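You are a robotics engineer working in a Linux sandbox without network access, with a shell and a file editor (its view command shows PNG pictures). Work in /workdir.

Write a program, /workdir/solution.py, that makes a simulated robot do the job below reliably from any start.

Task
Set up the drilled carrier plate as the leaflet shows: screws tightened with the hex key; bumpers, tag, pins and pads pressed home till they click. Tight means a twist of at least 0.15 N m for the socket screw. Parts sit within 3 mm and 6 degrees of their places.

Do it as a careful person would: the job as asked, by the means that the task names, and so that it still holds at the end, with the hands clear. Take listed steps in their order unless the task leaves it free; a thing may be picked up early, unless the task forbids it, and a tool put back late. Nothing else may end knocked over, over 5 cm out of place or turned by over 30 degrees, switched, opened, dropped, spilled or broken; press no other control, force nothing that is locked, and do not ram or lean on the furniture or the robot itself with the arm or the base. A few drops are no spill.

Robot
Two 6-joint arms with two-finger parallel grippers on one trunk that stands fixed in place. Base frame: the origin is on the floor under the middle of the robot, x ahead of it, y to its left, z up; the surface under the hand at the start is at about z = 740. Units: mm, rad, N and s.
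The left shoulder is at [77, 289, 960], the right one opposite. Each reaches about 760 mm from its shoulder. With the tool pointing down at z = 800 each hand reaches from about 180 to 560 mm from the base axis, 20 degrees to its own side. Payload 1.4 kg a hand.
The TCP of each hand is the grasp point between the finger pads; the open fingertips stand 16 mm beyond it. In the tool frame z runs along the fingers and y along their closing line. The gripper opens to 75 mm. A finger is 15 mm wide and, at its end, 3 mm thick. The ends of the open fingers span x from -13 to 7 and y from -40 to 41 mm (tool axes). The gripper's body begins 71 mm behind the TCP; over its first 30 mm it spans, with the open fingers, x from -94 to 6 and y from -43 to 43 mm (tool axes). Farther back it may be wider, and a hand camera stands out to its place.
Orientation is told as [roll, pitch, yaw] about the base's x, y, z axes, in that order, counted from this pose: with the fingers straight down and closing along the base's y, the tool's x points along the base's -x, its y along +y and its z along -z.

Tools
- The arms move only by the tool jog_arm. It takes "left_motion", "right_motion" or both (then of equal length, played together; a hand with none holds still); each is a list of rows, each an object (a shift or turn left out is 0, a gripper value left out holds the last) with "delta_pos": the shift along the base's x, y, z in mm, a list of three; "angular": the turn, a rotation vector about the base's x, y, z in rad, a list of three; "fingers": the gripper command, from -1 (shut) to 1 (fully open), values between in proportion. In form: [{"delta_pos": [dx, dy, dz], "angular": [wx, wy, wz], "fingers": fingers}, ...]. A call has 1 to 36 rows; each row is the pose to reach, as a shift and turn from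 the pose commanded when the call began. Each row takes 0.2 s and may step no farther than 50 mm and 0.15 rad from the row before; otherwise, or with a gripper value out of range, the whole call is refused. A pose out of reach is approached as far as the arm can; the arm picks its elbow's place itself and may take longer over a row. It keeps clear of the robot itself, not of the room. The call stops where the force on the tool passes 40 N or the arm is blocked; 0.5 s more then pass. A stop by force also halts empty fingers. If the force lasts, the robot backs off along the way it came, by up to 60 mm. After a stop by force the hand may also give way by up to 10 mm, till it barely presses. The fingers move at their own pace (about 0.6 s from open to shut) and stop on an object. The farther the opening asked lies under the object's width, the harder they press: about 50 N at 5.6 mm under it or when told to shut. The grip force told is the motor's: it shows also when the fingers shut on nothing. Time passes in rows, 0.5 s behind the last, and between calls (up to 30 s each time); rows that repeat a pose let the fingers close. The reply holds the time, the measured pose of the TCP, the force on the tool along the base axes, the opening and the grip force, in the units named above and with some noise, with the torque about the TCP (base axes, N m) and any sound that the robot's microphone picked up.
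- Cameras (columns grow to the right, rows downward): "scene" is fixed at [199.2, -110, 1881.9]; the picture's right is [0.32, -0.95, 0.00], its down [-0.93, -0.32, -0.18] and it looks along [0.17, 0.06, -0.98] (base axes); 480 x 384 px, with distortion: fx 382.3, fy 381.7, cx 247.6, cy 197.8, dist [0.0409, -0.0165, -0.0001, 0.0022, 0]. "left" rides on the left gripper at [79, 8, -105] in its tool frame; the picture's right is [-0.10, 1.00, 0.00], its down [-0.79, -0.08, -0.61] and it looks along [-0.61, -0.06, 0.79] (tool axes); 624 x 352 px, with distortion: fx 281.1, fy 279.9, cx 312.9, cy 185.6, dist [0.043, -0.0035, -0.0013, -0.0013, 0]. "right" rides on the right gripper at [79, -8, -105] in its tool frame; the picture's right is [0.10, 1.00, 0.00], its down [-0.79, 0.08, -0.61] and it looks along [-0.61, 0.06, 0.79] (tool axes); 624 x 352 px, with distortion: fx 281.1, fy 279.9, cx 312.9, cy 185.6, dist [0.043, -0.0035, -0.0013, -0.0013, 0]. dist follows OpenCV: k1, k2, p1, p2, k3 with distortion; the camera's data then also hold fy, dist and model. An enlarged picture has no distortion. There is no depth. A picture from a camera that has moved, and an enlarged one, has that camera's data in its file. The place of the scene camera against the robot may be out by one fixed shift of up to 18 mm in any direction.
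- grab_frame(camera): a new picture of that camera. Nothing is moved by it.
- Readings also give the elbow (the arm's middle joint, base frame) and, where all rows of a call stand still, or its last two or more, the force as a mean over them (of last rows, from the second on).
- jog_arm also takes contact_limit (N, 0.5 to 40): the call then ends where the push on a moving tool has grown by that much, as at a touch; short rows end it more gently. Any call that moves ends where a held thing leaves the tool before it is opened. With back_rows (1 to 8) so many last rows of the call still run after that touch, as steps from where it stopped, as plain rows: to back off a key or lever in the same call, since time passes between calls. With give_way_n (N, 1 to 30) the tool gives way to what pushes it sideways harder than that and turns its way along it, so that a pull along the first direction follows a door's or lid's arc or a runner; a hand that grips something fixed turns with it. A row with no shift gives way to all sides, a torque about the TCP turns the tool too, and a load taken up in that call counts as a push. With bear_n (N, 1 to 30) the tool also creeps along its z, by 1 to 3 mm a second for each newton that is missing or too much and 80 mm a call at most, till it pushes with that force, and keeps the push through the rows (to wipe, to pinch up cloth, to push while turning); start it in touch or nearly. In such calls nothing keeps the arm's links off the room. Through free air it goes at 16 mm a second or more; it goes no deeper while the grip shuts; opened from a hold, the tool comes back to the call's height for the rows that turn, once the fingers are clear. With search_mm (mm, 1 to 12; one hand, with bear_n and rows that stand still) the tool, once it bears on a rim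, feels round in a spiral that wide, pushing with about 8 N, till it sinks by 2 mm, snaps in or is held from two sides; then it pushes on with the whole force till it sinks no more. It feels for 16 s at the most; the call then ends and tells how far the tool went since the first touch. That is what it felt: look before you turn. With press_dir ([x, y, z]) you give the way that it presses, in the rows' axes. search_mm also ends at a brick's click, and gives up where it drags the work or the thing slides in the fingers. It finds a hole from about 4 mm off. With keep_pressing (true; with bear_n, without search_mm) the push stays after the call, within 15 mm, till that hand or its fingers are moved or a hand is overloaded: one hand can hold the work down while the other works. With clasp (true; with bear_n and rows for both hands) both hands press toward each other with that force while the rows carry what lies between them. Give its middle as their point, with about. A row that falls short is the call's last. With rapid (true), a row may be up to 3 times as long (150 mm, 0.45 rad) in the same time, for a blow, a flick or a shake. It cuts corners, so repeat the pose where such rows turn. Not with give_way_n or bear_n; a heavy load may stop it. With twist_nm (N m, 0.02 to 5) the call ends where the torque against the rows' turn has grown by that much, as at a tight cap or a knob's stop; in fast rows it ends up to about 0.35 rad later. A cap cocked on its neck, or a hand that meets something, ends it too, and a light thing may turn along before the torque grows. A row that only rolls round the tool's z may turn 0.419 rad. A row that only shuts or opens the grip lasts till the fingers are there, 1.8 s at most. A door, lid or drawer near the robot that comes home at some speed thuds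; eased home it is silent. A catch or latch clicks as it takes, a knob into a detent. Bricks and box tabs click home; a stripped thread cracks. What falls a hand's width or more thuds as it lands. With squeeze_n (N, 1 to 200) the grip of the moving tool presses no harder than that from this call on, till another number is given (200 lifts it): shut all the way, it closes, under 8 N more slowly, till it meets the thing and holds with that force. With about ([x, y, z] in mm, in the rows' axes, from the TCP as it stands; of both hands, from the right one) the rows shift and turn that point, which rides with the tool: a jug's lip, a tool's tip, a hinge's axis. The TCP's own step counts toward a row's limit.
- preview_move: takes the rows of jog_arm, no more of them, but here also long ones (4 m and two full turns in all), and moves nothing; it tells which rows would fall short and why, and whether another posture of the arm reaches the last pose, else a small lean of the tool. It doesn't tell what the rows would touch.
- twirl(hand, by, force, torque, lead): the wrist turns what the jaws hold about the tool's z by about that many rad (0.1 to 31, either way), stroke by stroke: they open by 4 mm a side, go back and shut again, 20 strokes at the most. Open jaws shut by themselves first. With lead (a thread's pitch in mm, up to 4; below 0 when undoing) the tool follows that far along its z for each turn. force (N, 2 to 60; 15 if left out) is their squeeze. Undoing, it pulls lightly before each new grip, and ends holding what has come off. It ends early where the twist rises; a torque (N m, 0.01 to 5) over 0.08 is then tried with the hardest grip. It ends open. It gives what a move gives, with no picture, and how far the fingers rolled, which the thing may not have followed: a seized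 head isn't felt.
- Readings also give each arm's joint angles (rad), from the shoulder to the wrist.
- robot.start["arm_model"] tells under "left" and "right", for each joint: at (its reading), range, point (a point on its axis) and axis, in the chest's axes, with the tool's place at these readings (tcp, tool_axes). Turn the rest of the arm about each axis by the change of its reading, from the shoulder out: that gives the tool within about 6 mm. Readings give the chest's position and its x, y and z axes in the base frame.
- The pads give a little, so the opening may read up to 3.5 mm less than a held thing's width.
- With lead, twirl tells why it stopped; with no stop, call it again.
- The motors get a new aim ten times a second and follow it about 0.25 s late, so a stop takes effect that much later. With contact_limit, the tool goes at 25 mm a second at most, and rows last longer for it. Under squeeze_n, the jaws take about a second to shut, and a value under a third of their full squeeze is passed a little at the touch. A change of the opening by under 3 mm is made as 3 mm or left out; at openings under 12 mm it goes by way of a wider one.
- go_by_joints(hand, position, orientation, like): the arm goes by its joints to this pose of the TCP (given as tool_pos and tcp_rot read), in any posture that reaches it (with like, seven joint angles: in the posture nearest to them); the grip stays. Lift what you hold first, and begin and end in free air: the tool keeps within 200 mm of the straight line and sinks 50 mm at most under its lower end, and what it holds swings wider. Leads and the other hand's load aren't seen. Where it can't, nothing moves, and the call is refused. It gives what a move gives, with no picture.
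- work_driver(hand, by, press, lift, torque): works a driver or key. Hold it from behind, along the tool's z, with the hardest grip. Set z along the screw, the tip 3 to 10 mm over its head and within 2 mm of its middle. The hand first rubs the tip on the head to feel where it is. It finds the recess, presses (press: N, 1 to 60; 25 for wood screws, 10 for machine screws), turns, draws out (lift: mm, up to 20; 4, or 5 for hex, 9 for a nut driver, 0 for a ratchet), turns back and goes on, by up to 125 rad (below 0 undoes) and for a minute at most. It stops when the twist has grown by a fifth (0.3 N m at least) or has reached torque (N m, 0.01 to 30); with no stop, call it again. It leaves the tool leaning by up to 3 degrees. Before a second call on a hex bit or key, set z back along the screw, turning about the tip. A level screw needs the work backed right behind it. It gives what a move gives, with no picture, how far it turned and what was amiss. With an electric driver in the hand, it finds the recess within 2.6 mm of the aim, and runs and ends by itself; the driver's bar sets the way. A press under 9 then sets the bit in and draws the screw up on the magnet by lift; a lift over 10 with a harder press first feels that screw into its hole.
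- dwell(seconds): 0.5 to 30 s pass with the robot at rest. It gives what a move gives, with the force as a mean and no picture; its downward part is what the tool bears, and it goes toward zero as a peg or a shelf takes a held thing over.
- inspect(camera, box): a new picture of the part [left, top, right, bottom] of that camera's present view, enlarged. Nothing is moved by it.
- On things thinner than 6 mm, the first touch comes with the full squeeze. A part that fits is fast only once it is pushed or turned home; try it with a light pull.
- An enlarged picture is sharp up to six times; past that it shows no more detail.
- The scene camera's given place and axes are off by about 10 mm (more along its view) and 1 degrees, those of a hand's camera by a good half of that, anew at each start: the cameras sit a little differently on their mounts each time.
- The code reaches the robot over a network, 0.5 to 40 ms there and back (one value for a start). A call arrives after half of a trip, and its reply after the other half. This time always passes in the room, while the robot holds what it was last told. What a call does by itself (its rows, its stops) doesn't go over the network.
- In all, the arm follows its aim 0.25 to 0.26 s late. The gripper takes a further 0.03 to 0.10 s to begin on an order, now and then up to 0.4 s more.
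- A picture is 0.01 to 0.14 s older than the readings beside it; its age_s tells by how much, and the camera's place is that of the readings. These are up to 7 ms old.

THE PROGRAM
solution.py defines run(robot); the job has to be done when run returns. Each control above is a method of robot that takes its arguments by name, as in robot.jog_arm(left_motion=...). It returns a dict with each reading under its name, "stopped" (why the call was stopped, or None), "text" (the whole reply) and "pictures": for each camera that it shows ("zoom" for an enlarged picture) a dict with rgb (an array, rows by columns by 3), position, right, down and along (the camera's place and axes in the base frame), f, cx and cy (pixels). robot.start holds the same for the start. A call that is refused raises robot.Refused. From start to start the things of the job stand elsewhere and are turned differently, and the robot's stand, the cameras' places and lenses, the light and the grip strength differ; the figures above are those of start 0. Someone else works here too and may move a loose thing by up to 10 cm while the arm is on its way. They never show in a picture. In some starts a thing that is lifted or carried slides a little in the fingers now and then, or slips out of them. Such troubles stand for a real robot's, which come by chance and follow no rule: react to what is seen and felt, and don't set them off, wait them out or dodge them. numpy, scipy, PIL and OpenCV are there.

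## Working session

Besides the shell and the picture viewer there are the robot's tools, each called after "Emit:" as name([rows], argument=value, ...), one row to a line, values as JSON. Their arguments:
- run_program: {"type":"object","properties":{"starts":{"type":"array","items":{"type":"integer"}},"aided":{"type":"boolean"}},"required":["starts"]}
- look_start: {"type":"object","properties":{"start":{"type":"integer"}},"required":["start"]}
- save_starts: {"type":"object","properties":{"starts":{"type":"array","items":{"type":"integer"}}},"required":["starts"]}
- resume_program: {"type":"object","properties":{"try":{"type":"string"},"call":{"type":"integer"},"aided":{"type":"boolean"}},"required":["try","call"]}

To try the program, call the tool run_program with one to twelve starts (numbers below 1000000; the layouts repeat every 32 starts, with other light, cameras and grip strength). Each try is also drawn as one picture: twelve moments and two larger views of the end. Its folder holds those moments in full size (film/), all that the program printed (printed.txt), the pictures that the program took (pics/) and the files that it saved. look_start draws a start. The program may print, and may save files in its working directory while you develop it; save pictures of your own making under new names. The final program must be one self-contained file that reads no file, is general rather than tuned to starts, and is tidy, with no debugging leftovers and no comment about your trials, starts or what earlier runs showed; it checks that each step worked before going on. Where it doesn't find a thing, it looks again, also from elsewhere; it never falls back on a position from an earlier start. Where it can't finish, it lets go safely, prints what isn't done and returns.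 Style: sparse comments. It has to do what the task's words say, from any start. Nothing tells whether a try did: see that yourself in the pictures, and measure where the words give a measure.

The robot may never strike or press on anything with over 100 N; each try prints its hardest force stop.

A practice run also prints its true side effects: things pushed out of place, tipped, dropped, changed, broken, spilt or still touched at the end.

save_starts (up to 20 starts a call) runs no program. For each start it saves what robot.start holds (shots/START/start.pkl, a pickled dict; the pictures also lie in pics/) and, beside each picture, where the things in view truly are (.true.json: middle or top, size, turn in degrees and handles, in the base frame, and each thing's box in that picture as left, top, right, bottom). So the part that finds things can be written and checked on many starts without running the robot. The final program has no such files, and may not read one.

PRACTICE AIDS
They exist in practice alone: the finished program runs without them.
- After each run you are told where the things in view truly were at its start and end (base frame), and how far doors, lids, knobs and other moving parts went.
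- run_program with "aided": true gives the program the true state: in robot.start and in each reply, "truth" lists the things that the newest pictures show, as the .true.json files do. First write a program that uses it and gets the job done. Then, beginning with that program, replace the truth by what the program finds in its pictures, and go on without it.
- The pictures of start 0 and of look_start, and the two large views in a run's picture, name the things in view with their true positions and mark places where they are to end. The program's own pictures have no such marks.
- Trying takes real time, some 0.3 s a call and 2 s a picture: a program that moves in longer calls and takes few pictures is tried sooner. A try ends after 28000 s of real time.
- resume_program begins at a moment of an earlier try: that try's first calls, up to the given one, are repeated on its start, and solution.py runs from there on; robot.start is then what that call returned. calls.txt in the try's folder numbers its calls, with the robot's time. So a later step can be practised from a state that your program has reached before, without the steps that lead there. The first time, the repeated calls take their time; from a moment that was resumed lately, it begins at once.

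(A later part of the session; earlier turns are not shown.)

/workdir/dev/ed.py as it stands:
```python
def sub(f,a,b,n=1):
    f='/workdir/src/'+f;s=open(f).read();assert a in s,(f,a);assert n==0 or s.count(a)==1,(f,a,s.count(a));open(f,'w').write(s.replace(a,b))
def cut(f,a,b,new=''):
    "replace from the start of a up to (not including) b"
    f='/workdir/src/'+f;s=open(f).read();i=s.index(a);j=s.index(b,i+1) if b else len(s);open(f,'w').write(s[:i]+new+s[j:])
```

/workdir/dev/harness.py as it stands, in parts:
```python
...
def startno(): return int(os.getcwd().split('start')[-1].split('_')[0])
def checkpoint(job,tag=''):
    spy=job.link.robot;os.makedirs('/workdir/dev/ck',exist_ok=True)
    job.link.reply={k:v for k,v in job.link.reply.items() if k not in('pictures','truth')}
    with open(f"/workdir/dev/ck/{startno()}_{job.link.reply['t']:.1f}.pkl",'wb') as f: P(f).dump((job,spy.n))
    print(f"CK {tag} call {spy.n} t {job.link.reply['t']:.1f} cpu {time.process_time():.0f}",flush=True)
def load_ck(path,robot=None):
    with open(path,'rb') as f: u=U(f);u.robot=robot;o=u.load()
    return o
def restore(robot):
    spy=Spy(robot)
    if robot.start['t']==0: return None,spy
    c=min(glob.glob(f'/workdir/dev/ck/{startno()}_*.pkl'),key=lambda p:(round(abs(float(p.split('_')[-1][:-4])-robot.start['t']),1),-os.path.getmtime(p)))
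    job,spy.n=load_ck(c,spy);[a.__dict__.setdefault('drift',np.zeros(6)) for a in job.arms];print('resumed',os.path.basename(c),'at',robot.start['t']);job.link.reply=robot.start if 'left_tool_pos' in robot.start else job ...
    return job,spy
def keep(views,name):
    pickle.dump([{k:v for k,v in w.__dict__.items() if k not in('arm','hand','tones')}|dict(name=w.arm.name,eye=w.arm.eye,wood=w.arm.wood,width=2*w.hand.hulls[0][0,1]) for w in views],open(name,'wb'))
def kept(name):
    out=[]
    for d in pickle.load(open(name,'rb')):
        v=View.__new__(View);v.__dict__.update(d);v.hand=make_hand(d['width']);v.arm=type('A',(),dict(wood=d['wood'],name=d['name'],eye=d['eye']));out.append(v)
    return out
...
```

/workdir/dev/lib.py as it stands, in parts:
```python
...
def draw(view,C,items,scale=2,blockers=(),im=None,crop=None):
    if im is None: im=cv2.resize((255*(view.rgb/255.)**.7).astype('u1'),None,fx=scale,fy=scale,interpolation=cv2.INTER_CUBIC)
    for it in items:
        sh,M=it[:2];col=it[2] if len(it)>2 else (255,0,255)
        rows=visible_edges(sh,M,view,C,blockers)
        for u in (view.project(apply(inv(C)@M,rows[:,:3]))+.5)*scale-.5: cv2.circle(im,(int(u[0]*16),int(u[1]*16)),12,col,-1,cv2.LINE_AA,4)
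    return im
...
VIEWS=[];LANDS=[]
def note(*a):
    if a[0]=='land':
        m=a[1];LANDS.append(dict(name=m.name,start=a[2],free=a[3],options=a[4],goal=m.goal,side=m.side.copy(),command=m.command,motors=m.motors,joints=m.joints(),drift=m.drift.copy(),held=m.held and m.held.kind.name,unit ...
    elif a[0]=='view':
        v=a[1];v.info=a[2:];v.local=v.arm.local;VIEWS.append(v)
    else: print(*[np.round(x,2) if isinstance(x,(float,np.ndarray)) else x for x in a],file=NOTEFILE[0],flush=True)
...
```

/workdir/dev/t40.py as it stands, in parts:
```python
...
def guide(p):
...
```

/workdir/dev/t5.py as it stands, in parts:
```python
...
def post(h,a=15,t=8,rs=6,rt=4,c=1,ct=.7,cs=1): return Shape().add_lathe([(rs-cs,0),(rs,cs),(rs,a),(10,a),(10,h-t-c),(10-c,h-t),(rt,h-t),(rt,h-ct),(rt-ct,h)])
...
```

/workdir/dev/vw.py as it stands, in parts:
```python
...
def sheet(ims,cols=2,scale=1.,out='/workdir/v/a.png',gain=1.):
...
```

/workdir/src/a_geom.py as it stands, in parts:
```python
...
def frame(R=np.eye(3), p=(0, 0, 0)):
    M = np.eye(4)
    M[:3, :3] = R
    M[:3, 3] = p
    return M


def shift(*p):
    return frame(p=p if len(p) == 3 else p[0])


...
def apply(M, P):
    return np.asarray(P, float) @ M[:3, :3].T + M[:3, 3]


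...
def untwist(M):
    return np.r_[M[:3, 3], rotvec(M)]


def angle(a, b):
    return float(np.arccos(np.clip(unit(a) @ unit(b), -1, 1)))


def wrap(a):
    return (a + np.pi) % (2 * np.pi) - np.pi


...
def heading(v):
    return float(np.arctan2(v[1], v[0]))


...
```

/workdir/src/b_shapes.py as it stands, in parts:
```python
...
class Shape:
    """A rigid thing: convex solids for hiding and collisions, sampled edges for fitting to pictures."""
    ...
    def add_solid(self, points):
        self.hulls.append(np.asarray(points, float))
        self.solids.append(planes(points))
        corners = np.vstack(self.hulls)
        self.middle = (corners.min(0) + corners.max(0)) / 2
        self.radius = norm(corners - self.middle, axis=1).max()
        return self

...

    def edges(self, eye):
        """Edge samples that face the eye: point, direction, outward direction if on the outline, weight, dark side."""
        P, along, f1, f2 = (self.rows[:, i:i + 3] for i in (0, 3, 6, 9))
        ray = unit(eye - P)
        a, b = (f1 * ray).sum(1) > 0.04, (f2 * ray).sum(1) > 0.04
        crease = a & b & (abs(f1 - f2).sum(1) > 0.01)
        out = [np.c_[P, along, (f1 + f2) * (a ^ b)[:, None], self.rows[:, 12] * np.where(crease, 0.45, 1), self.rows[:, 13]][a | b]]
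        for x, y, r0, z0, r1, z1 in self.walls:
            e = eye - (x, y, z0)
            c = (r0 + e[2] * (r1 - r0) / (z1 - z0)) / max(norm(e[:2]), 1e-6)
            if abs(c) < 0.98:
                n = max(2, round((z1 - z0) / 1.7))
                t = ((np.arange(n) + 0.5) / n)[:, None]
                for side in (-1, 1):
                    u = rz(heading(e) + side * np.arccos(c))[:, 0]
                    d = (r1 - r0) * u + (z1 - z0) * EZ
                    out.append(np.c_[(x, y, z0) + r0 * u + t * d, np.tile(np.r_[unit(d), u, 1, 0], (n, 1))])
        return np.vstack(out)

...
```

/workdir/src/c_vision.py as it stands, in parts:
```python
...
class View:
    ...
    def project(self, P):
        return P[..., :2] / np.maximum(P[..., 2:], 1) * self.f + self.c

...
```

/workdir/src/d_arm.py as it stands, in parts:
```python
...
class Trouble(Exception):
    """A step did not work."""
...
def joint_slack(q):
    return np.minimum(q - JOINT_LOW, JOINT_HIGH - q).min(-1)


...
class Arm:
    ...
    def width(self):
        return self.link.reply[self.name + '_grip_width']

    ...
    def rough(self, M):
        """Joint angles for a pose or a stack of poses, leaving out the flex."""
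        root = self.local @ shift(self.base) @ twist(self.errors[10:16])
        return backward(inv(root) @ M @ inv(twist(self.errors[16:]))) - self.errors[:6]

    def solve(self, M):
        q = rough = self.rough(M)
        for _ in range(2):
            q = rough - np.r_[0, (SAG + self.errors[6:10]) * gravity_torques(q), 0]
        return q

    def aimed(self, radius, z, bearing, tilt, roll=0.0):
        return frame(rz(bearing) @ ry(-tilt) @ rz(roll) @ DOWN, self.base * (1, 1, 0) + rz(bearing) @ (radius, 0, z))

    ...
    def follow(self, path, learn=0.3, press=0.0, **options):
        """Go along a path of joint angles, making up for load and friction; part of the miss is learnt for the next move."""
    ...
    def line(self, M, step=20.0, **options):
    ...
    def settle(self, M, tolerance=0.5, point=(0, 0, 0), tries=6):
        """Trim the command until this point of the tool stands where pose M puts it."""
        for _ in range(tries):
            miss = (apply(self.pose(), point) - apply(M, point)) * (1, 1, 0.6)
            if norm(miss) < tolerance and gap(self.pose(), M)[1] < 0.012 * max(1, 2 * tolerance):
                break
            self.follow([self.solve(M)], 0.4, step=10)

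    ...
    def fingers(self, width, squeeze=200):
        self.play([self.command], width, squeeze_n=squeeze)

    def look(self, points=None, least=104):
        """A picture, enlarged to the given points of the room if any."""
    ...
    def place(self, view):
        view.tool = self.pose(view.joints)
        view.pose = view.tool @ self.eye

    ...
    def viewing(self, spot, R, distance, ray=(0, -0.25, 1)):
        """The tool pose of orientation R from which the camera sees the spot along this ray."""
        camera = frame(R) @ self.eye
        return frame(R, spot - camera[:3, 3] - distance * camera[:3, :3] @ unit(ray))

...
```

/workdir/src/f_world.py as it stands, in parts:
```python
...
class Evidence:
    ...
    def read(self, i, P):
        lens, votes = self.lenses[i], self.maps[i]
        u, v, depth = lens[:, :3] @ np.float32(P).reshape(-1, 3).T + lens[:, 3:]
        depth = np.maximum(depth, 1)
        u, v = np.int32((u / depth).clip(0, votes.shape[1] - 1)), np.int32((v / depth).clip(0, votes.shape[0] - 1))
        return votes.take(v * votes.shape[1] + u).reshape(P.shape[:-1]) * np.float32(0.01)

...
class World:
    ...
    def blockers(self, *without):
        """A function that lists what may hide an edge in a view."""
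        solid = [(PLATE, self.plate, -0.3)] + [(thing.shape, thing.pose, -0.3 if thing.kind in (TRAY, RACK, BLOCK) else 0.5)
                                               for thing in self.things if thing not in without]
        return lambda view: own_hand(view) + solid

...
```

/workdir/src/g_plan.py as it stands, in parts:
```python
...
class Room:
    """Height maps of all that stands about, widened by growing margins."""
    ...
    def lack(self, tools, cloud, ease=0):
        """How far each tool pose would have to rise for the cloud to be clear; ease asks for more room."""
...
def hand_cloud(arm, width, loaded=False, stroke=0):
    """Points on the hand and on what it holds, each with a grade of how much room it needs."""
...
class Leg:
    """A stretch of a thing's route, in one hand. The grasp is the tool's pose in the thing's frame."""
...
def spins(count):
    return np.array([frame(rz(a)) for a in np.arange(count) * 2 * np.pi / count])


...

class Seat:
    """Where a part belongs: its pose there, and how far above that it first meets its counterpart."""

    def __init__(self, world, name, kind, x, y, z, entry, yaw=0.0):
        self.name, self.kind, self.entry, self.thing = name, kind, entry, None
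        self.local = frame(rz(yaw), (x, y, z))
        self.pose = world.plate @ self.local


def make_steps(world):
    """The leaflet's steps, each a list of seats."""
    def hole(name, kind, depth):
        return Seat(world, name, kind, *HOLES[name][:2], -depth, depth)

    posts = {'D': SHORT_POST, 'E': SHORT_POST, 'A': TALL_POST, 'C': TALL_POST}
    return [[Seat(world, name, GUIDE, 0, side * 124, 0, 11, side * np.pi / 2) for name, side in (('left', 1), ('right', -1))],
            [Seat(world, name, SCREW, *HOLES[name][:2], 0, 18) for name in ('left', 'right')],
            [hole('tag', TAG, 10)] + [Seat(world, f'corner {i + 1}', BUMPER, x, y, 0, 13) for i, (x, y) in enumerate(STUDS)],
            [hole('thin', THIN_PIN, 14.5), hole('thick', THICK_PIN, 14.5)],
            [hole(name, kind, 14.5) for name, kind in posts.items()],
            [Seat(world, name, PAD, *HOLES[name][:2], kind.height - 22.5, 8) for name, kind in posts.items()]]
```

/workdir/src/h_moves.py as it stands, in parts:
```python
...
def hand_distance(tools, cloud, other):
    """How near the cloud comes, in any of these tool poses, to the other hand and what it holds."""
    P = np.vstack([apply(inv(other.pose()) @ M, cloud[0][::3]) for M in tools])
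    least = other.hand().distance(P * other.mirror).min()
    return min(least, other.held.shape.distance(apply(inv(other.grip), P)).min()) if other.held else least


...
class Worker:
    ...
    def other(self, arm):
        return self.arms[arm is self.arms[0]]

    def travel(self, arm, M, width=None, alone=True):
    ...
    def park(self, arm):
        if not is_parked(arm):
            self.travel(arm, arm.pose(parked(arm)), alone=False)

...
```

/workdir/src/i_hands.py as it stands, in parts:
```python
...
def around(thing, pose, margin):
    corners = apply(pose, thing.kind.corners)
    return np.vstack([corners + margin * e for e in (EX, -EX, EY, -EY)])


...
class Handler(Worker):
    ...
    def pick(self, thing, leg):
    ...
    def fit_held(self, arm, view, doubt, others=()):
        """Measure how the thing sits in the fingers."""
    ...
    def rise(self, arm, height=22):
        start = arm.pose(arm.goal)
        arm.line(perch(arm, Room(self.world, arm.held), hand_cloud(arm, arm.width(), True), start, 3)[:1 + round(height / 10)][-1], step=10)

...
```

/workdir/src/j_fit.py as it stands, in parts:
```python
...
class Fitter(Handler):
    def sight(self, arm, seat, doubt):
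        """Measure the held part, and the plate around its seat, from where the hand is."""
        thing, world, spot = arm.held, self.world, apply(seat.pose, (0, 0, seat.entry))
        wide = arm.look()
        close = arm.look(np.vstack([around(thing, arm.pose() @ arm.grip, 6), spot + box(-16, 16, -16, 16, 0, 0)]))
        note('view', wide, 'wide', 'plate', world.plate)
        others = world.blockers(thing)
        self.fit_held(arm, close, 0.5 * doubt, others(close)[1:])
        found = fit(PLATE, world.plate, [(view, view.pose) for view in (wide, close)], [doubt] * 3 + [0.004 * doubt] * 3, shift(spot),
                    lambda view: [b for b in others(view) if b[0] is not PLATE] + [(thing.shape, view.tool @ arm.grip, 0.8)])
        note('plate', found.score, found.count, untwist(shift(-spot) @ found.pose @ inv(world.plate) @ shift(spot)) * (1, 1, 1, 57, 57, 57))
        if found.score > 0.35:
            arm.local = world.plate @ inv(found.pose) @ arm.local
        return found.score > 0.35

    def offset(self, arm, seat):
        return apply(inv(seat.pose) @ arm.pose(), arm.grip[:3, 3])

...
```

View /workdir/v/a.png

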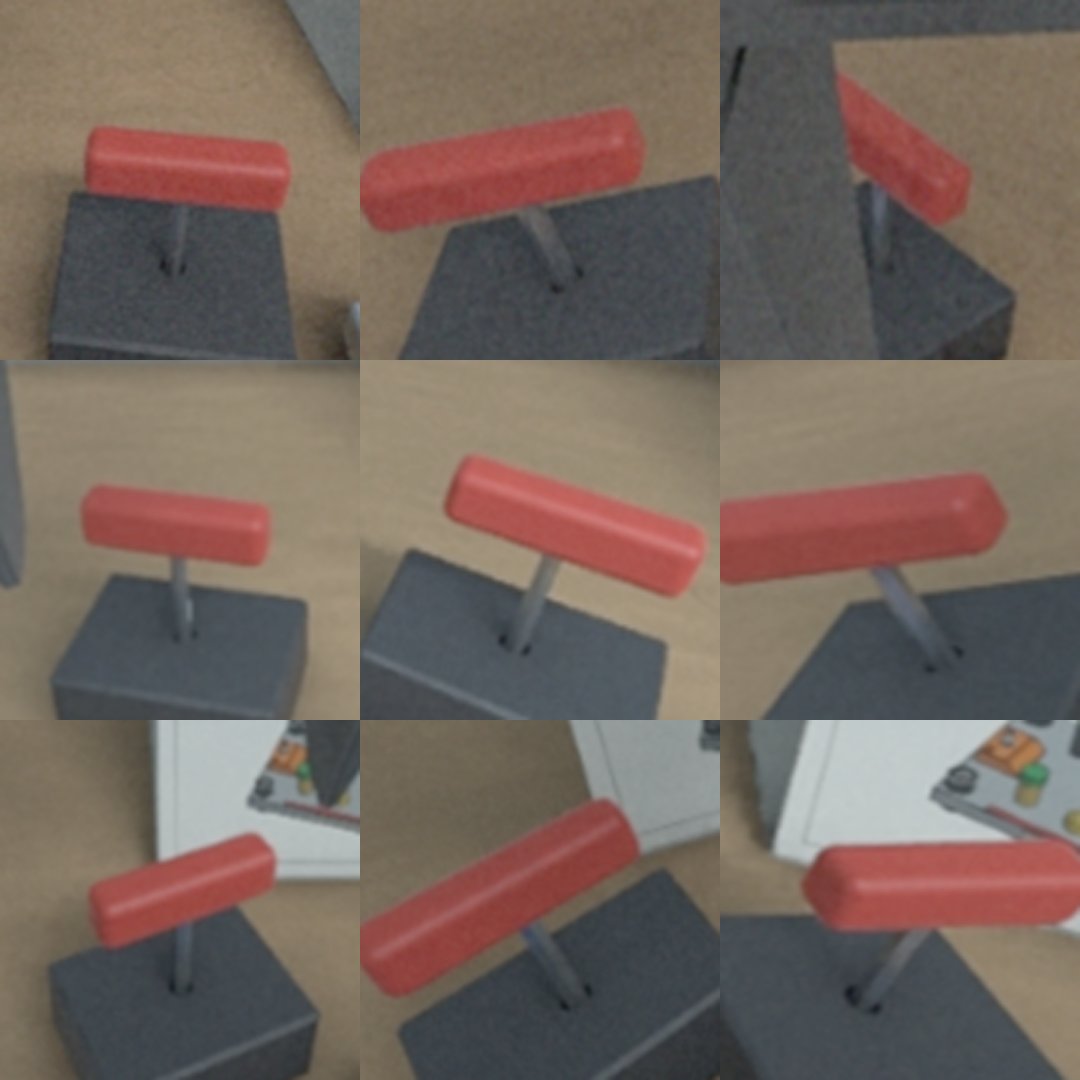

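```bash
cd /workdir/dev
cat > e1.py <<'E'
from ed import *
sub('b_shapes',"""    def edges(self, eye):""","""    def add_shape(self, other, M):
        \"\"\"Join an upright shape at pose M to this one.\"\"\"
        rows = other.rows.copy()
        rows[:, :12] = (rows[:, :12].reshape(-1, 3) @ M[:3, :3].T).reshape(-1, 12) + np.r_[M[:3, 3], np.zeros(9)]
        self.rows, self.sunk = np.vstack([self.rows, rows]), max(self.sunk, other.sunk)
        self.walls += [(*apply(M, (x, y, 0))[:2], r0, z0 + M[2, 3], r1, z1 + M[2, 3]) for x, y, r0, z0, r1, z1 in other.walls]
        for hull in other.hulls:
            self.add_solid(apply(M, hull))
        return self

    def edges(self, eye):""")
cut('g_plan',"class Seat:","def make_steps",'''class Seat:
    """Where a part belongs: its pose there, how far above that it first meets its counterpart, and the seat it rests on."""

    def __init__(self, world, name, kind, x, y, z, entry, yaw=0.0, under=None):
        self.world, self.name, self.kind, self.entry, self.under = world, name, kind, entry, under
        self.local, self.thing = frame(rz(yaw), (x, y, z)), None
        self.landmarks = Shape().add_shape(PLATE, np.eye(4)).add_shape(under.kind.shape, under.local) if under else PLATE

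    @property
    def pose(self):
        return self.world.plate @ self.local


''')
s=open('/workdir/src/g_plan.py').read()
s=s[:s.index("    posts = {'D'")]+'''    guides = [Seat(world, name, GUIDE, 0, side * 124, 0, 11, side * np.pi / 2) for name, side in (('left', 1), ('right', -1))]
    posts = [hole(name, kind, 14.5) for name, kind in (('D', SHORT_POST), ('E', SHORT_POST), ('A', TALL_POST), ('C', TALL_POST))]
    return [guides,
            [Seat(world, guide.name, SCREW, *HOLES[guide.name][:2], 0, 18, under=guide) for guide in guides],
            [hole('tag', TAG, 10)] + [Seat(world, f'corner {i + 1}', BUMPER, x, y, 0, 13) for i, (x, y) in enumerate(STUDS)],
            [hole('thin', THIN_PIN, 14.5), hole('thick', THICK_PIN, 14.5)],
            posts,
            [Seat(world, post.name, PAD, *post.local[:2, 3], post.kind.height - 22.5, 8, under=post) for post in posts]]
'''
open('/workdir/src/g_plan.py','w').write(s)
cut('j_fit',"    def sight(","    def offset(",'''    def align(self, arm, seat, views, doubt, hidden=()):
        """Correct the arm's pose by what the views show of the plate around this seat."""
        world, spot = self.world, apply(seat.pose, (0, 0, seat.entry))
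        others = world.blockers(arm.held, seat.under and seat.under.thing)
        found = fit(seat.landmarks, world.plate, [(view, view.pose) for view in views], [doubt] * 3 + [0.004 * doubt] * 3, shift(spot),
                    lambda view: [b for b in others(view) if b[0] is not PLATE] + [(shape, view.tool @ M, 0.8) for shape, M in hidden])
        note('plate', found.score, found.count, untwist(shift(-spot) @ found.pose @ inv(world.plate) @ shift(spot)) * (1, 1, 1, 57, 57, 57))
        if found.score > 0.35:
            arm.local = world.plate @ inv(found.pose) @ arm.local
            for view in views:
                arm.place(view)
        return found.score > 0.35

    def sight(self, arm, seat, doubt):
        """Measure the held part, and the plate around its seat, from where the hand is."""
        thing, spot = arm.held, apply(seat.pose, (0, 0, seat.entry))
        wide = arm.look()
        close = arm.look(np.vstack([around(thing, arm.pose() @ arm.grip, 6), spot + box(-16, 16, -16, 16, 0, 0)]))
        note('view', wide, 'wide', 'plate', self.world.plate)
        self.fit_held(arm, close, 0.5 * doubt, self.world.blockers(thing)(close)[1:])
        return self.align(arm, seat, [wide, close], doubt, [(thing.shape, arm.grip)])

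''')
E
python e1.py; cat ed.py
cat > ../src/k_screws.py <<'E'


# ---------------------------------------------------------------- the screws

PITCH, SCREW_TRAVEL = 1.25, 7.0


def widest_turn(arm, room, pivot, grasp, cloud):
    """The first and last angle of the longest clockwise turn about the pivot's z that the arm can make with this grasp."""
    tools = pivot @ spins(72) @ grasp
    good = (joint_slack(arm.rough(tools)) > 0.12) & (joint_slack(arm.rough(shift(0, 0, 20) @ tools)) > 0.04)
    good[good] = room.lack(tools[good], cloud) <= 0
    runs = [np.argmin(np.r_[np.roll(good[::-1], i + 1), False]) for i in range(72)]
    first = int(np.argmax(runs))
    return first * np.pi / 36, (first - runs[first] + 1) * np.pi / 36


def head_grasp(lean):
    """A grasp of a screw's head that keeps the fingers above its underside."""
    R = ry(-lean) @ DOWN
    return frame(R, (-6.25 * max(0, 1 - lean / 0.7), 0, 27.3) - R @ (6, 0, 16))


def turning(arm, pivot, grasp, first, last, sink=0.0):
    """Joint angles that turn the hand about the pivot's z, sinking by so much."""
    return [arm.solve(pivot @ frame(rz(first + s * (last - first)), (0, 0, -s * sink)) @ grasp)
            for s in np.linspace(0, 1, int(abs(last - first) / 0.1) + 2)[1:]]


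class Screwer(Fitter):
    def screw_left(self, arm, seat, doubt):
        """Look at the screw; returns how far its head stands above the guide."""
        screw = seat.thing
        views = [arm.look()] * (doubt > 1) + [arm.look(around(seat.under.thing, seat.under.pose, 3 + doubt))]
        self.align(arm, seat, views, doubt)
        found = fit(screw.shape, screw.pose, [(views[-1], views[-1].pose)], [0.2, 0.2, doubt, 0.004, 0.004, 1e-3], screw.pose @ shift(0, 0, 29),
                    self.world.blockers(screw), colour='black')
        note('view', views[-1], 'screw', 'screw', found.pose)
        note('screw', found.score, found.count, apply(inv(seat.pose) @ found.pose, (0, 0, 29)) - (0, 0, 22))
        if found.score > 0.3:
            screw.pose = seat.pose @ shift(0, 0, apply(inv(seat.pose), found.pose[:3, 3])[2])
        return (inv(seat.pose) @ screw.pose)[2, 3] + SCREW_TRAVEL

    def run_down(self, seat):
        """Spin the screw in between lightly shut fingers, till its head is all but down."""
        screw, room, options = seat.thing, Room(self.world, seat.thing), []
        for arm, lean in itertools.product(self.arms, np.radians([5, 15, 25, 35, 45])):
            first, last = widest_turn(arm, room, seat.pose @ shift(0, 0, -SCREW_TRAVEL), head_grasp(lean), hand_cloud(arm, 27, stroke=14))
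            options.append((min(first - last, 3) - 0.5 * lean, arm, head_grasp(lean), first, last))
        _, arm, grasp, first, last = max(options, key=lambda option: option[0])
        spare = max(0, first - last - 3) / 2
        first, last = first - spare, last + spare
        note('run down', arm.name, np.degrees([angle(grasp[:3, 2], -EZ), first, last]))
        if first - last < 0.5:
            raise Trouble(f'there is no room to turn the {seat.name} screw')
        self.travel(arm, shift(0, 0, 14) @ screw.pose @ frame(rz(first)) @ grasp, 27)
        gaps = [self.screw_left(arm, seat, 2.5)]
        while gaps[-1] > 0.3 and len(gaps) < 60:
            pivot, span = screw.pose, min(first - last, 0.3 + 2 * np.pi * gaps[-1] / PITCH)
            sink = span * PITCH / (2 * np.pi)
            arm.line(pivot @ frame(rz(first)) @ grasp, step=8)
            arm.settle(pivot @ frame(rz(first)) @ grasp, 1.2, (0, 0, 14), 2)
            note('at head', apply(inv(pivot) @ arm.pose() @ inv(grasp), (0, 0, 30)) - (0, 0, 30))
            arm.fingers(0, 6)
            note('pinched', arm.width(), self.link.reply[arm.name + '_finger_force'])
            arm.held, arm.grip = screw, inv(grasp)
            try:
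                arm.follow(turning(arm, pivot, grasp, first, first - span, sink), learn=0, press=1.5, turn=0.14)
            finally:
                arm.held = None
            note('turned', apply(inv(pivot) @ arm.pose() @ inv(grasp), (0, 0, 30)) - (0, 0, 30), wrap(heading((inv(pivot) @ arm.pose() @ inv(grasp))[:3, 0]) - first + span), arm.width())
            screw.pose = shift(0, 0, -sink) @ pivot
            arm.follow([arm.goal], learn=0, width=27)
            arm.follow(turning(arm, shift(0, 0, 2) @ screw.pose, grasp, first - span, first), turn=0.14)
            gaps.append(self.screw_left(arm, seat, 1.0))
            back = int(12 / (first - last)) + 2
            if len(gaps) > back and gaps[-back] - gaps[-1] < 0.4:
                break
        self.rise(arm)
        note('gaps', np.array(gaps))
        return gaps[-1]
E
cat > drive.py <<'E'
exec(open('/workdir/dev/drive_ins.py').read().split('def run(robot)')[0])
def adopt(job):
    W=job.world;steps=make_steps(W)
    for step in steps:
        for s in step:
            for t in W.things:
                if t.home and t.kind is s.kind and norm(t.pose[:2,3]-s.pose[:2,3])<2: s.thing=t
    return steps
def run(robot):
    job,spy=restore(robot)
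    job.__class__=Screwer
    W=job.world;steps=adopt(job)
    try:
        for seat in steps[1]:
            print(seat.name,job.run_down(seat))
            checkpoint(job,seat.name+' run down')
        key=W.all(KEY)[0];arm=job.arms[0]
        R=ry(-np.radians(35))@DOWN;g=frame(R,(KEY_LENGTH-9)*EZ-10*R[:,2])
        take=max((key.pose@frame(rz(a))@g for a in (0,np.pi)),key=lambda M:joint_slack(arm.rough(M)))
        job.pick(key,Leg(arm,g,69.4,0,take))
        job.rise(arm,40)
        job.travel(arm,arm.aimed(330,960,0,0.3))
        note('view',arm.look(),'key','hex key',arm.pose()@arm.grip)
        for z in (-10,20,50,90): note('view',arm.look(apply(arm.pose()@arm.grip,box(-12,12,-12,12,z-12,z+12))),'key','hex key',arm.pose()@arm.grip)
        checkpoint(job,'key')
        o=job.arms[1]
        for az,z in ((0.9,20),(1.7,20),(1.3,-20)):
            spot=apply(arm.pose()@arm.grip,(0,0,z))
            T=[o.viewing(spot,rz(az+d)@ry(-t)@DOWN,far,(0,-.2,1)) for d in (0,-.3,-.6) for t in (.8,.6,.4) for far in (260,300,340)]
            T=[M for M in T if joint_slack(o.rough(M))>.15 and M[2,3]>880 and hand_distance([M],hand_cloud(o,75),arm)>40]
            if T:
                job.travel(o,T[0],alone=False);note('view',o.look(spot+box(-30,30,-30,30,-30,30)),'eye','hex key',arm.pose()@arm.grip)
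        job.park(o)
    except Trouble as e: print('trouble',e)
    finally: keep(VIEWS,f'/workdir/dev/ins{startno()}b.pkl');pickle.dump(LANDS,open(f'/workdir/dev/lands{startno()}.pkl','wb'))
E
sed -i "s/\[a.__dict__.setdefault('drift',np.zeros(6)) for a in job.arms\]/[a.__dict__.setdefault(k,np.zeros(6)) for a in job.arms for k in ('drift','side')]/" harness.py
export OMP_NUM_THREADS=1 OPENBLAS_NUM_THREADS=1; cat > t62.py <<'E'
from harness import *
exec(open('drive.py').read())
job,n=load_ck('ck/0_429.5.pkl');print(n,job.arms[0].__dict__.keys());job.__class__=Screwer;steps=adopt(job)
for seat in steps[1]:
    room=Room(job.world,seat.thing)
    for arm in job.arms: print(seat.name,arm.name,[np.degrees(widest_turn(arm,room,seat.pose@shift(0,0,-7),head_grasp(l),hand_cloud(arm,27,stroke=14))).round().tolist() for l in np.radians([5,15,25,35,45])])
E
python t62.py
```

```text
def sub(f,a,b,n=1):
    f='/workdir/src/'+f;s=open(f).read();assert a in s,(f,a);assert n==0 or s.count(a)==1,(f,a,s.count(a));open(f,'w').write(s.replace(a,b))
def cut(f,a,b,new=''):
    "replace from the start of a up to (not including) b"
    f='/workdir/src/'+f;s=open(f).read();i=s.index(a);j=s.index(b,i+1) if b else len(s);open(f,'w').write(s[:i]+new+s[j:])
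255 dict_keys(['link', 'name', 'base', 'mirror', 'sent', 'first', 'eye', 'mount', 'errors', 'local', 'goal', 'motors', 'links', 'command', 'side', 'skew', 'sightings', 'lag', 'lag_doubt', 'held', 'grip', 'span', 'wood'])
left left [[95.0, -125.0], [95.0, -125.0], [90.0, -115.0], [80.0, -110.0], [0.0, -60.0]]
left right [[0.0, 5.0], [0.0, 5.0], [0.0, 5.0], [75.0, 25.0], [100.0, 10.0]]
right left [[0.0, 5.0], [0.0, 5.0], [10.0, -95.0], [25.0, -110.0], [25.0, -115.0]]
right right [[135.0, -85.0], [135.0, -80.0], [130.0, -75.0], [125.0, -70.0], [115.0, -65.0]]Traceback (most recent call last):
  File "/workdir/dev/e1.py", line 2, in <module>
    sub('b_shapes',"""    def edges(self, eye):""","""    def add_shape(self, other, M):
    ~~~^^^^^^^^^^^^^^^^^^^^^^^^^^^^^^^^^^^^^^^^^^^^^^^^^^^^^^^^^^^^^^^^^^^^^^^^^^^^^^^^^
            \"\"\"Join an upright shape at pose M to this one.\"\"\"
            ^^^^^^^^^^^^^^^^^^^^^^^^^^^^^^^^^^^^^^^^^^^^^^^^^^^^^^^^
    ...<7 lines>...
    
    
        def edges(self, eye):""")
        ^^^^^^^^^^^^^^^^^^^^^^^^^
  File "/workdir/dev/ed.py", line 2, in sub
    f='/workdir/src/'+f;s=open(f).read();assert a in s,(f,a);assert n==0 or s.count(a)==1,(f,a,s.count(a));open(f,'w').write(s.replace(a,b))
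                          ~~~~^^^
FileNotFoundError: [Errno 2] No such file or directory: '/workdir/src/b_shapes'
```

```bash
cd /workdir/dev; sed -i "s#f='/workdir/src/'+f;#f='/workdir/src/'+f.removesuffix('.py')+'.py';#" ed.py; export OMP_NUM_THREADS=1 OPENBLAS_NUM_THREADS=1; python e1.py && python t62.py | tail -1
```

```text
right right [[135.0, -85.0], [135.0, -80.0], [130.0, -75.0], [125.0, -70.0], [115.0, -65.0]]
```

Emit:
resume_program(try="022_start0", call=255)

```text
start 0: the program ran to its end; ended at 666 s after 115 calls; force stops 0; side effects: setup screw1 is still touched; picture: runs/023_start0/film.png
truly, at the start (base frame, mm): tall rest post middle [414.0, 237.0, 776.0], turned -124.0 degrees; tall rest post middle [291.0, 165.0, 776.0], turned 169.0 degrees; short rest post middle [289.0, 355.0, 766.0], turned 116.0 degrees; short rest post middle [275.0, 302.0, 766.0], turned -35.0 degrees; end guide middle [464.0, -449.0, 749.0], turned -19.0 degrees; end guide middle [655.0, -388.0, 749.0], turned 153.0 degrees; rest pad middle [597.0, -49.0, 747.0], turned 4.0 degrees; rest pad middle [496.0, -141.0, 747.0], turned 92.0 degrees; rest pad middle [340.0, -182.0, 755.0], turned 68.0 degrees; rest pad middle [280.0, -227.0, 747.0], turned -113.0 degrees; thin locating pin middle [407.0, 338.0, 792.0], turned -89.0 degrees; thick locating pin middle [350.0, 500.0, 752.0], turned 113.0 degrees; round data tag middle [442.0, 457.0, 751.0], turned 156.0 degrees; corner bumper middle [413.0, -359.0, 757.0], turned 11.0 degrees; corner bumper middle [498.0, -195.0, 749.0], turned 140.0 degrees; corner bumper middle [572.0, -209.0, 749.0], turned -111.0 degrees
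truly, at the end (base frame, mm): tall rest post middle [414.0, 237.0, 776.0], turned -124.0 degrees; tall rest post middle [291.0, 165.0, 776.0], turned 169.0 degrees; short rest post middle [289.0, 355.0, 766.0], turned 116.0 degrees; short rest post middle [275.0, 302.0, 766.0], turned -35.0 degrees; end guide middle [450.0, 174.0, 777.0], turned 90.0 degrees; end guide middle [450.0, -74.0, 777.0], turned -90.0 degrees; rest pad middle [597.0, -49.0, 747.0], turned 4.0 degrees; rest pad middle [496.0, -141.0, 747.0], turned 92.0 degrees; rest pad middle [340.0, -182.0, 755.0], turned 68.0 degrees; rest pad middle [280.0, -227.0, 747.0], turned -113.0 degrees; thin locating pin middle [407.0, 338.0, 792.0], turned -89.0 degrees; thick locating pin middle [350.0, 500.0, 752.0], turned 113.0 degrees; corner bumper middle [413.0, -359.0, 757.0], turned 11.0 degrees; corner bumper middle [498.0, -195.0, 749.0], turned 140.0 degrees; corner bumper middle [572.0, -209.0, 749.0], turned -111.0 degrees; corner bumper middle [279.0, -86.0, 749.0], turned 45.0 degrees
resumed 0_429.5.pkl at 429.5
trouble stopped in row 7 (left hand): the held thing left the tool; the commanded pose is now the measured one
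```

```bash
cd /workdir; cat dev/log.sh; cut -c1-220 runs/023_start0/log.txt | grep -v "inspect\|^[0-9]* jog_arm.*} $" | head -120
```

```text
#!/bin/bash
# usage: log.sh RUNDIR-number [grep -v pattern]
grep -v "jog_arm.*} $\| inspect \|grab_frame" /workdir/runs/$1*/log.txt | sed 's/np.float64//g; s/  */ /g' | cut -c1-${2:-170}
run down left [   5.     70.94 -100.94]
258 grab_frame None w0.9 c3 {'camera': 'left'} 
plate 0.69 764 [ 0.72 -0.16  0.58  0.16 -0.52 -0.18]
screw 0.58 59 [ 0.24 -0.15  7.08]
at head [ 0.21  0.17 -0.75]
pinched 12.5 8.1
turned [-0.26 -1.05 -2.33] 0.0 12.5
266 grab_frame None w0.9 c4 {'camera': 'left'} 
plate 0.73 261 [ 0.   -0.19 -0.27  0.12  0.13 -0.09]
screw 0.62 56 [ 0.23 -0.13  6.49]
at head [-0.07  0.12  0.2 ]
pinched 12.5 6.2
turned [ 0.1   1.11 -1.18] 0.01 12.5
274 grab_frame None w0.8 c4 {'camera': 'left'} 
plate 0.73 251 [ 0.14 -0.6   0.2   0.11  0.07 -0.08]
screw 0.62 56 [ 0.2  -0.12  5.87]
at head [0.62 0.01 0.08]
pinched 12.5 10.1
turned [-0.59  0.19 -1.34] 0.0 12.5
281 grab_frame None w0.8 c5 {'camera': 'left'} 
plate 0.74 252 [ 0.17 -0.07 -0.22  0.1   0.04  0.08]
screw 0.62 56 [ 0.19 -0.1   5.3 ]
at head [-1.06  0.29 -0.97]
pinched 12.5 4.3
turned [-0.24  1.7   0.06] 0.01 11.0
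290 grab_frame None w0.9 c5 {'camera': 'left'} 
plate 0.74 247 [-0.34  0.34 -0.13  0.06  0.   -0.04]
screw 0.62 56 [ 0.19 -0.11  4.77]
at head [ 1.45 -0.39  0.84]
pinched 12.2 5.8
turned [-0.1   2.11 -1.29] 0.0 12.2
299 grab_frame None w0.9 c6 {'camera': 'left'} 
plate 0.74 245 [0.45 0.12 0.21 0.06 0.   0.02]
screw 0.61 56 [ 0.17 -0.09  4.14]
at head [ 0.53 -0.43  0.47]
pinched 12.5 6.2
turned [-0.66 -0.13 -0.91] 0.0 12.5
306 grab_frame None w0.9 c6 {'camera': 'left'} 
plate 0.73 238 [ 0.06 -0.05  0.05  0.06 -0.01 -0.03]
screw 0.62 56 [ 0.15 -0.09  3.57]
at head [ 0.13 -0.17  0.11]
pinched 12.9 5.9
turned [-0.45  0.04 -2.75] 0.0 12.9
314 grab_frame None w0.9 c7 {'camera': 'left'} 
plate 0.72 233 [-0.34 -0.04 -0.03 -0.03 -0.03  0.14]
screw 0.63 56 [ 0.16 -0.1   3.01]
at head [0.63 0.72 0.76]
pinched 12.9 4.9
turned [-0.07  0.75 -1.61] 0.01 12.5
322 grab_frame None w0.8 c7 {'camera': 'left'} 
plate 0.72 225 [ 0.18  0.05  0.06 -0.02  0.01  0.03]
screw 0.61 56 [ 0.14 -0.1   2.39]
at head [-0.04  0.36  0.27]
pinched 12.2 5.3
turned [-0.2   0.16  0.02] 0.0 11.4
329 grab_frame None w0.8 c8 {'camera': 'left'} 
plate 0.72 239 [-0.18 -0.2  -0.2  -0.02 -0.   -0.02]
screw 0.64 56 [ 0.18 -0.12  1.79]
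at head [0.67 0.69 0.57]
pinched 12.2 4.2
turned [-0.17  0.58  0.17] -0.0 11.0
336 grab_frame None w0.8 c8 {'camera': 'left'} 
plate 0.74 231 [ 0.5  -0.03  0.34 -0.01  0.    0.01]
screw 0.66 56 [ 0.16 -0.11  1.15]
at head [-0.12  0.71  1.17]
pinched 11.0 6.5
turned [-0.42  0.6  -0.1 ] 0.01 12.5
343 grab_frame None w0.7 c8 {'camera': 'left'} 
plate 0.73 227 [-0.25  0.2  -0.17 -0.02 -0.01  0.02]
screw 0.67 56 [ 0.17 -0.1   0.65]
at head [0.55 0.11 1.59]
pinched 12.9 6.1
turned [-0.43  0.24 -2.45] 0.01 12.5
350 grab_frame None w0.8 c9 {'camera': 'left'} 
plate 0.74 241 [-0.24 -0.66  0.05 -0.03 -0.03 -0.07]
screw 0.66 56 [ 0.2  -0.09  0.61]
at head [0.65 0.63 0.31]
pinched 12.5 6.6
turned [-0.68 -0.34 -1.84] 0.01 12.9
357 grab_frame None w0.6 c9 {'camera': 'left'} 
plate 0.74 222 [ 0.22  0.25 -0.26  0.01 -0.03  0.07]
screw 0.68 56 [ 0.19 -0.09  0.59]
at head [ 2.57 -0.73  1.08]
pinched 12.5 8.3
turned [-0.44 -1.12 -1.6 ] -0.0 12.5
366 grab_frame None w1.1 c10 {'camera': 'left'} 
plate 0.75 220 [-0.24  0.58  0.09 -0.01  0.03 -0.01]
screw 0.67 56 [ 0.2  -0.09  0.61]
at head [ 0.83  0.2  -0.05]
pinched 12.5 9.6
STOPTEXT t: 666.2
left_tool_pos: [448.1, 181.1, 805.5]
left_tcp_rot: [0.049, -0.049, 0.452]
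left_wrist_force: [2.7, -0.2, 0.2]
left_torque: [0.04, 0.03, 0.2]
left_grip_width: 11.0
left_finger_force: 16.2
left_joint angles: [0.255, 0.78, 0.0, 1.436, 0.918, 1.641, 0.709]
left_elbow: [259.0, 247.9, 1148.2]
right_tool_pos: [285.9, -448.4, 1008.1]
right_tcp_rot: [0.019, 0.009, -0.515]
right_wrist_force: [0.1, -0.3, -0.3]
right_torque: [0.02, -0.01, -0.04]
right_grip_width: 21.7
right_finger_force: 0.0
right_joint angles: [-0.581, 0.175, 0.0, 1.524, 1.452, 1.552, -0.066]
right_elbow: [115.0, -335.9, 1220.0]
left joints allow a turn about the tool's z of: [2.793, -1.222]
chest position: [0.1, -0.0, 960.1]
chest axes: [[1.0, 0.0, 0.0], [0.0, 1.0, 0.0], [0.0, 0.0, 1.0]]
stopped in row 7 (left hand): the held thing left the tool; the commanded pose is now the measured one
370 jog_arm 666.2 w9.2 c10 {'left_motion': 25} stopped in row 7 (left hand): the held thing left the tool; the commanded pose is now the measured one
```

```bash
cd /workdir/dev; export OMP_NUM_THREADS=1 OPENBLAS_NUM_THREADS=1; cat > t63.py <<'E'
from harness import *
vs=kept('ins0b.pkl');print(len(vs))
ims=[]
for i in (0,5,10,14):
    v=vs[i];c=v.project(apply(inv(v.pose)@v.info[2],(0,0,27)))
    a=draw(v,v.pose,[(SCREW.shape,v.info[2])],3,[(v.hand,v.tool,.5)]);b=cv2.resize((255*(v.rgb/255.)**.55).astype('u1'),None,fx=3,fy=3,interpolation=cv2.INTER_CUBIC)
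    ims+=[cv2.getRectSubPix(x,(440,440),tuple(map(float,c*3)))[::-1,::-1] for x in ((b,a) if i in(0,14) else (b,))]
sheet(ims,3,1)
E
python t63.py
```

```text
15
```

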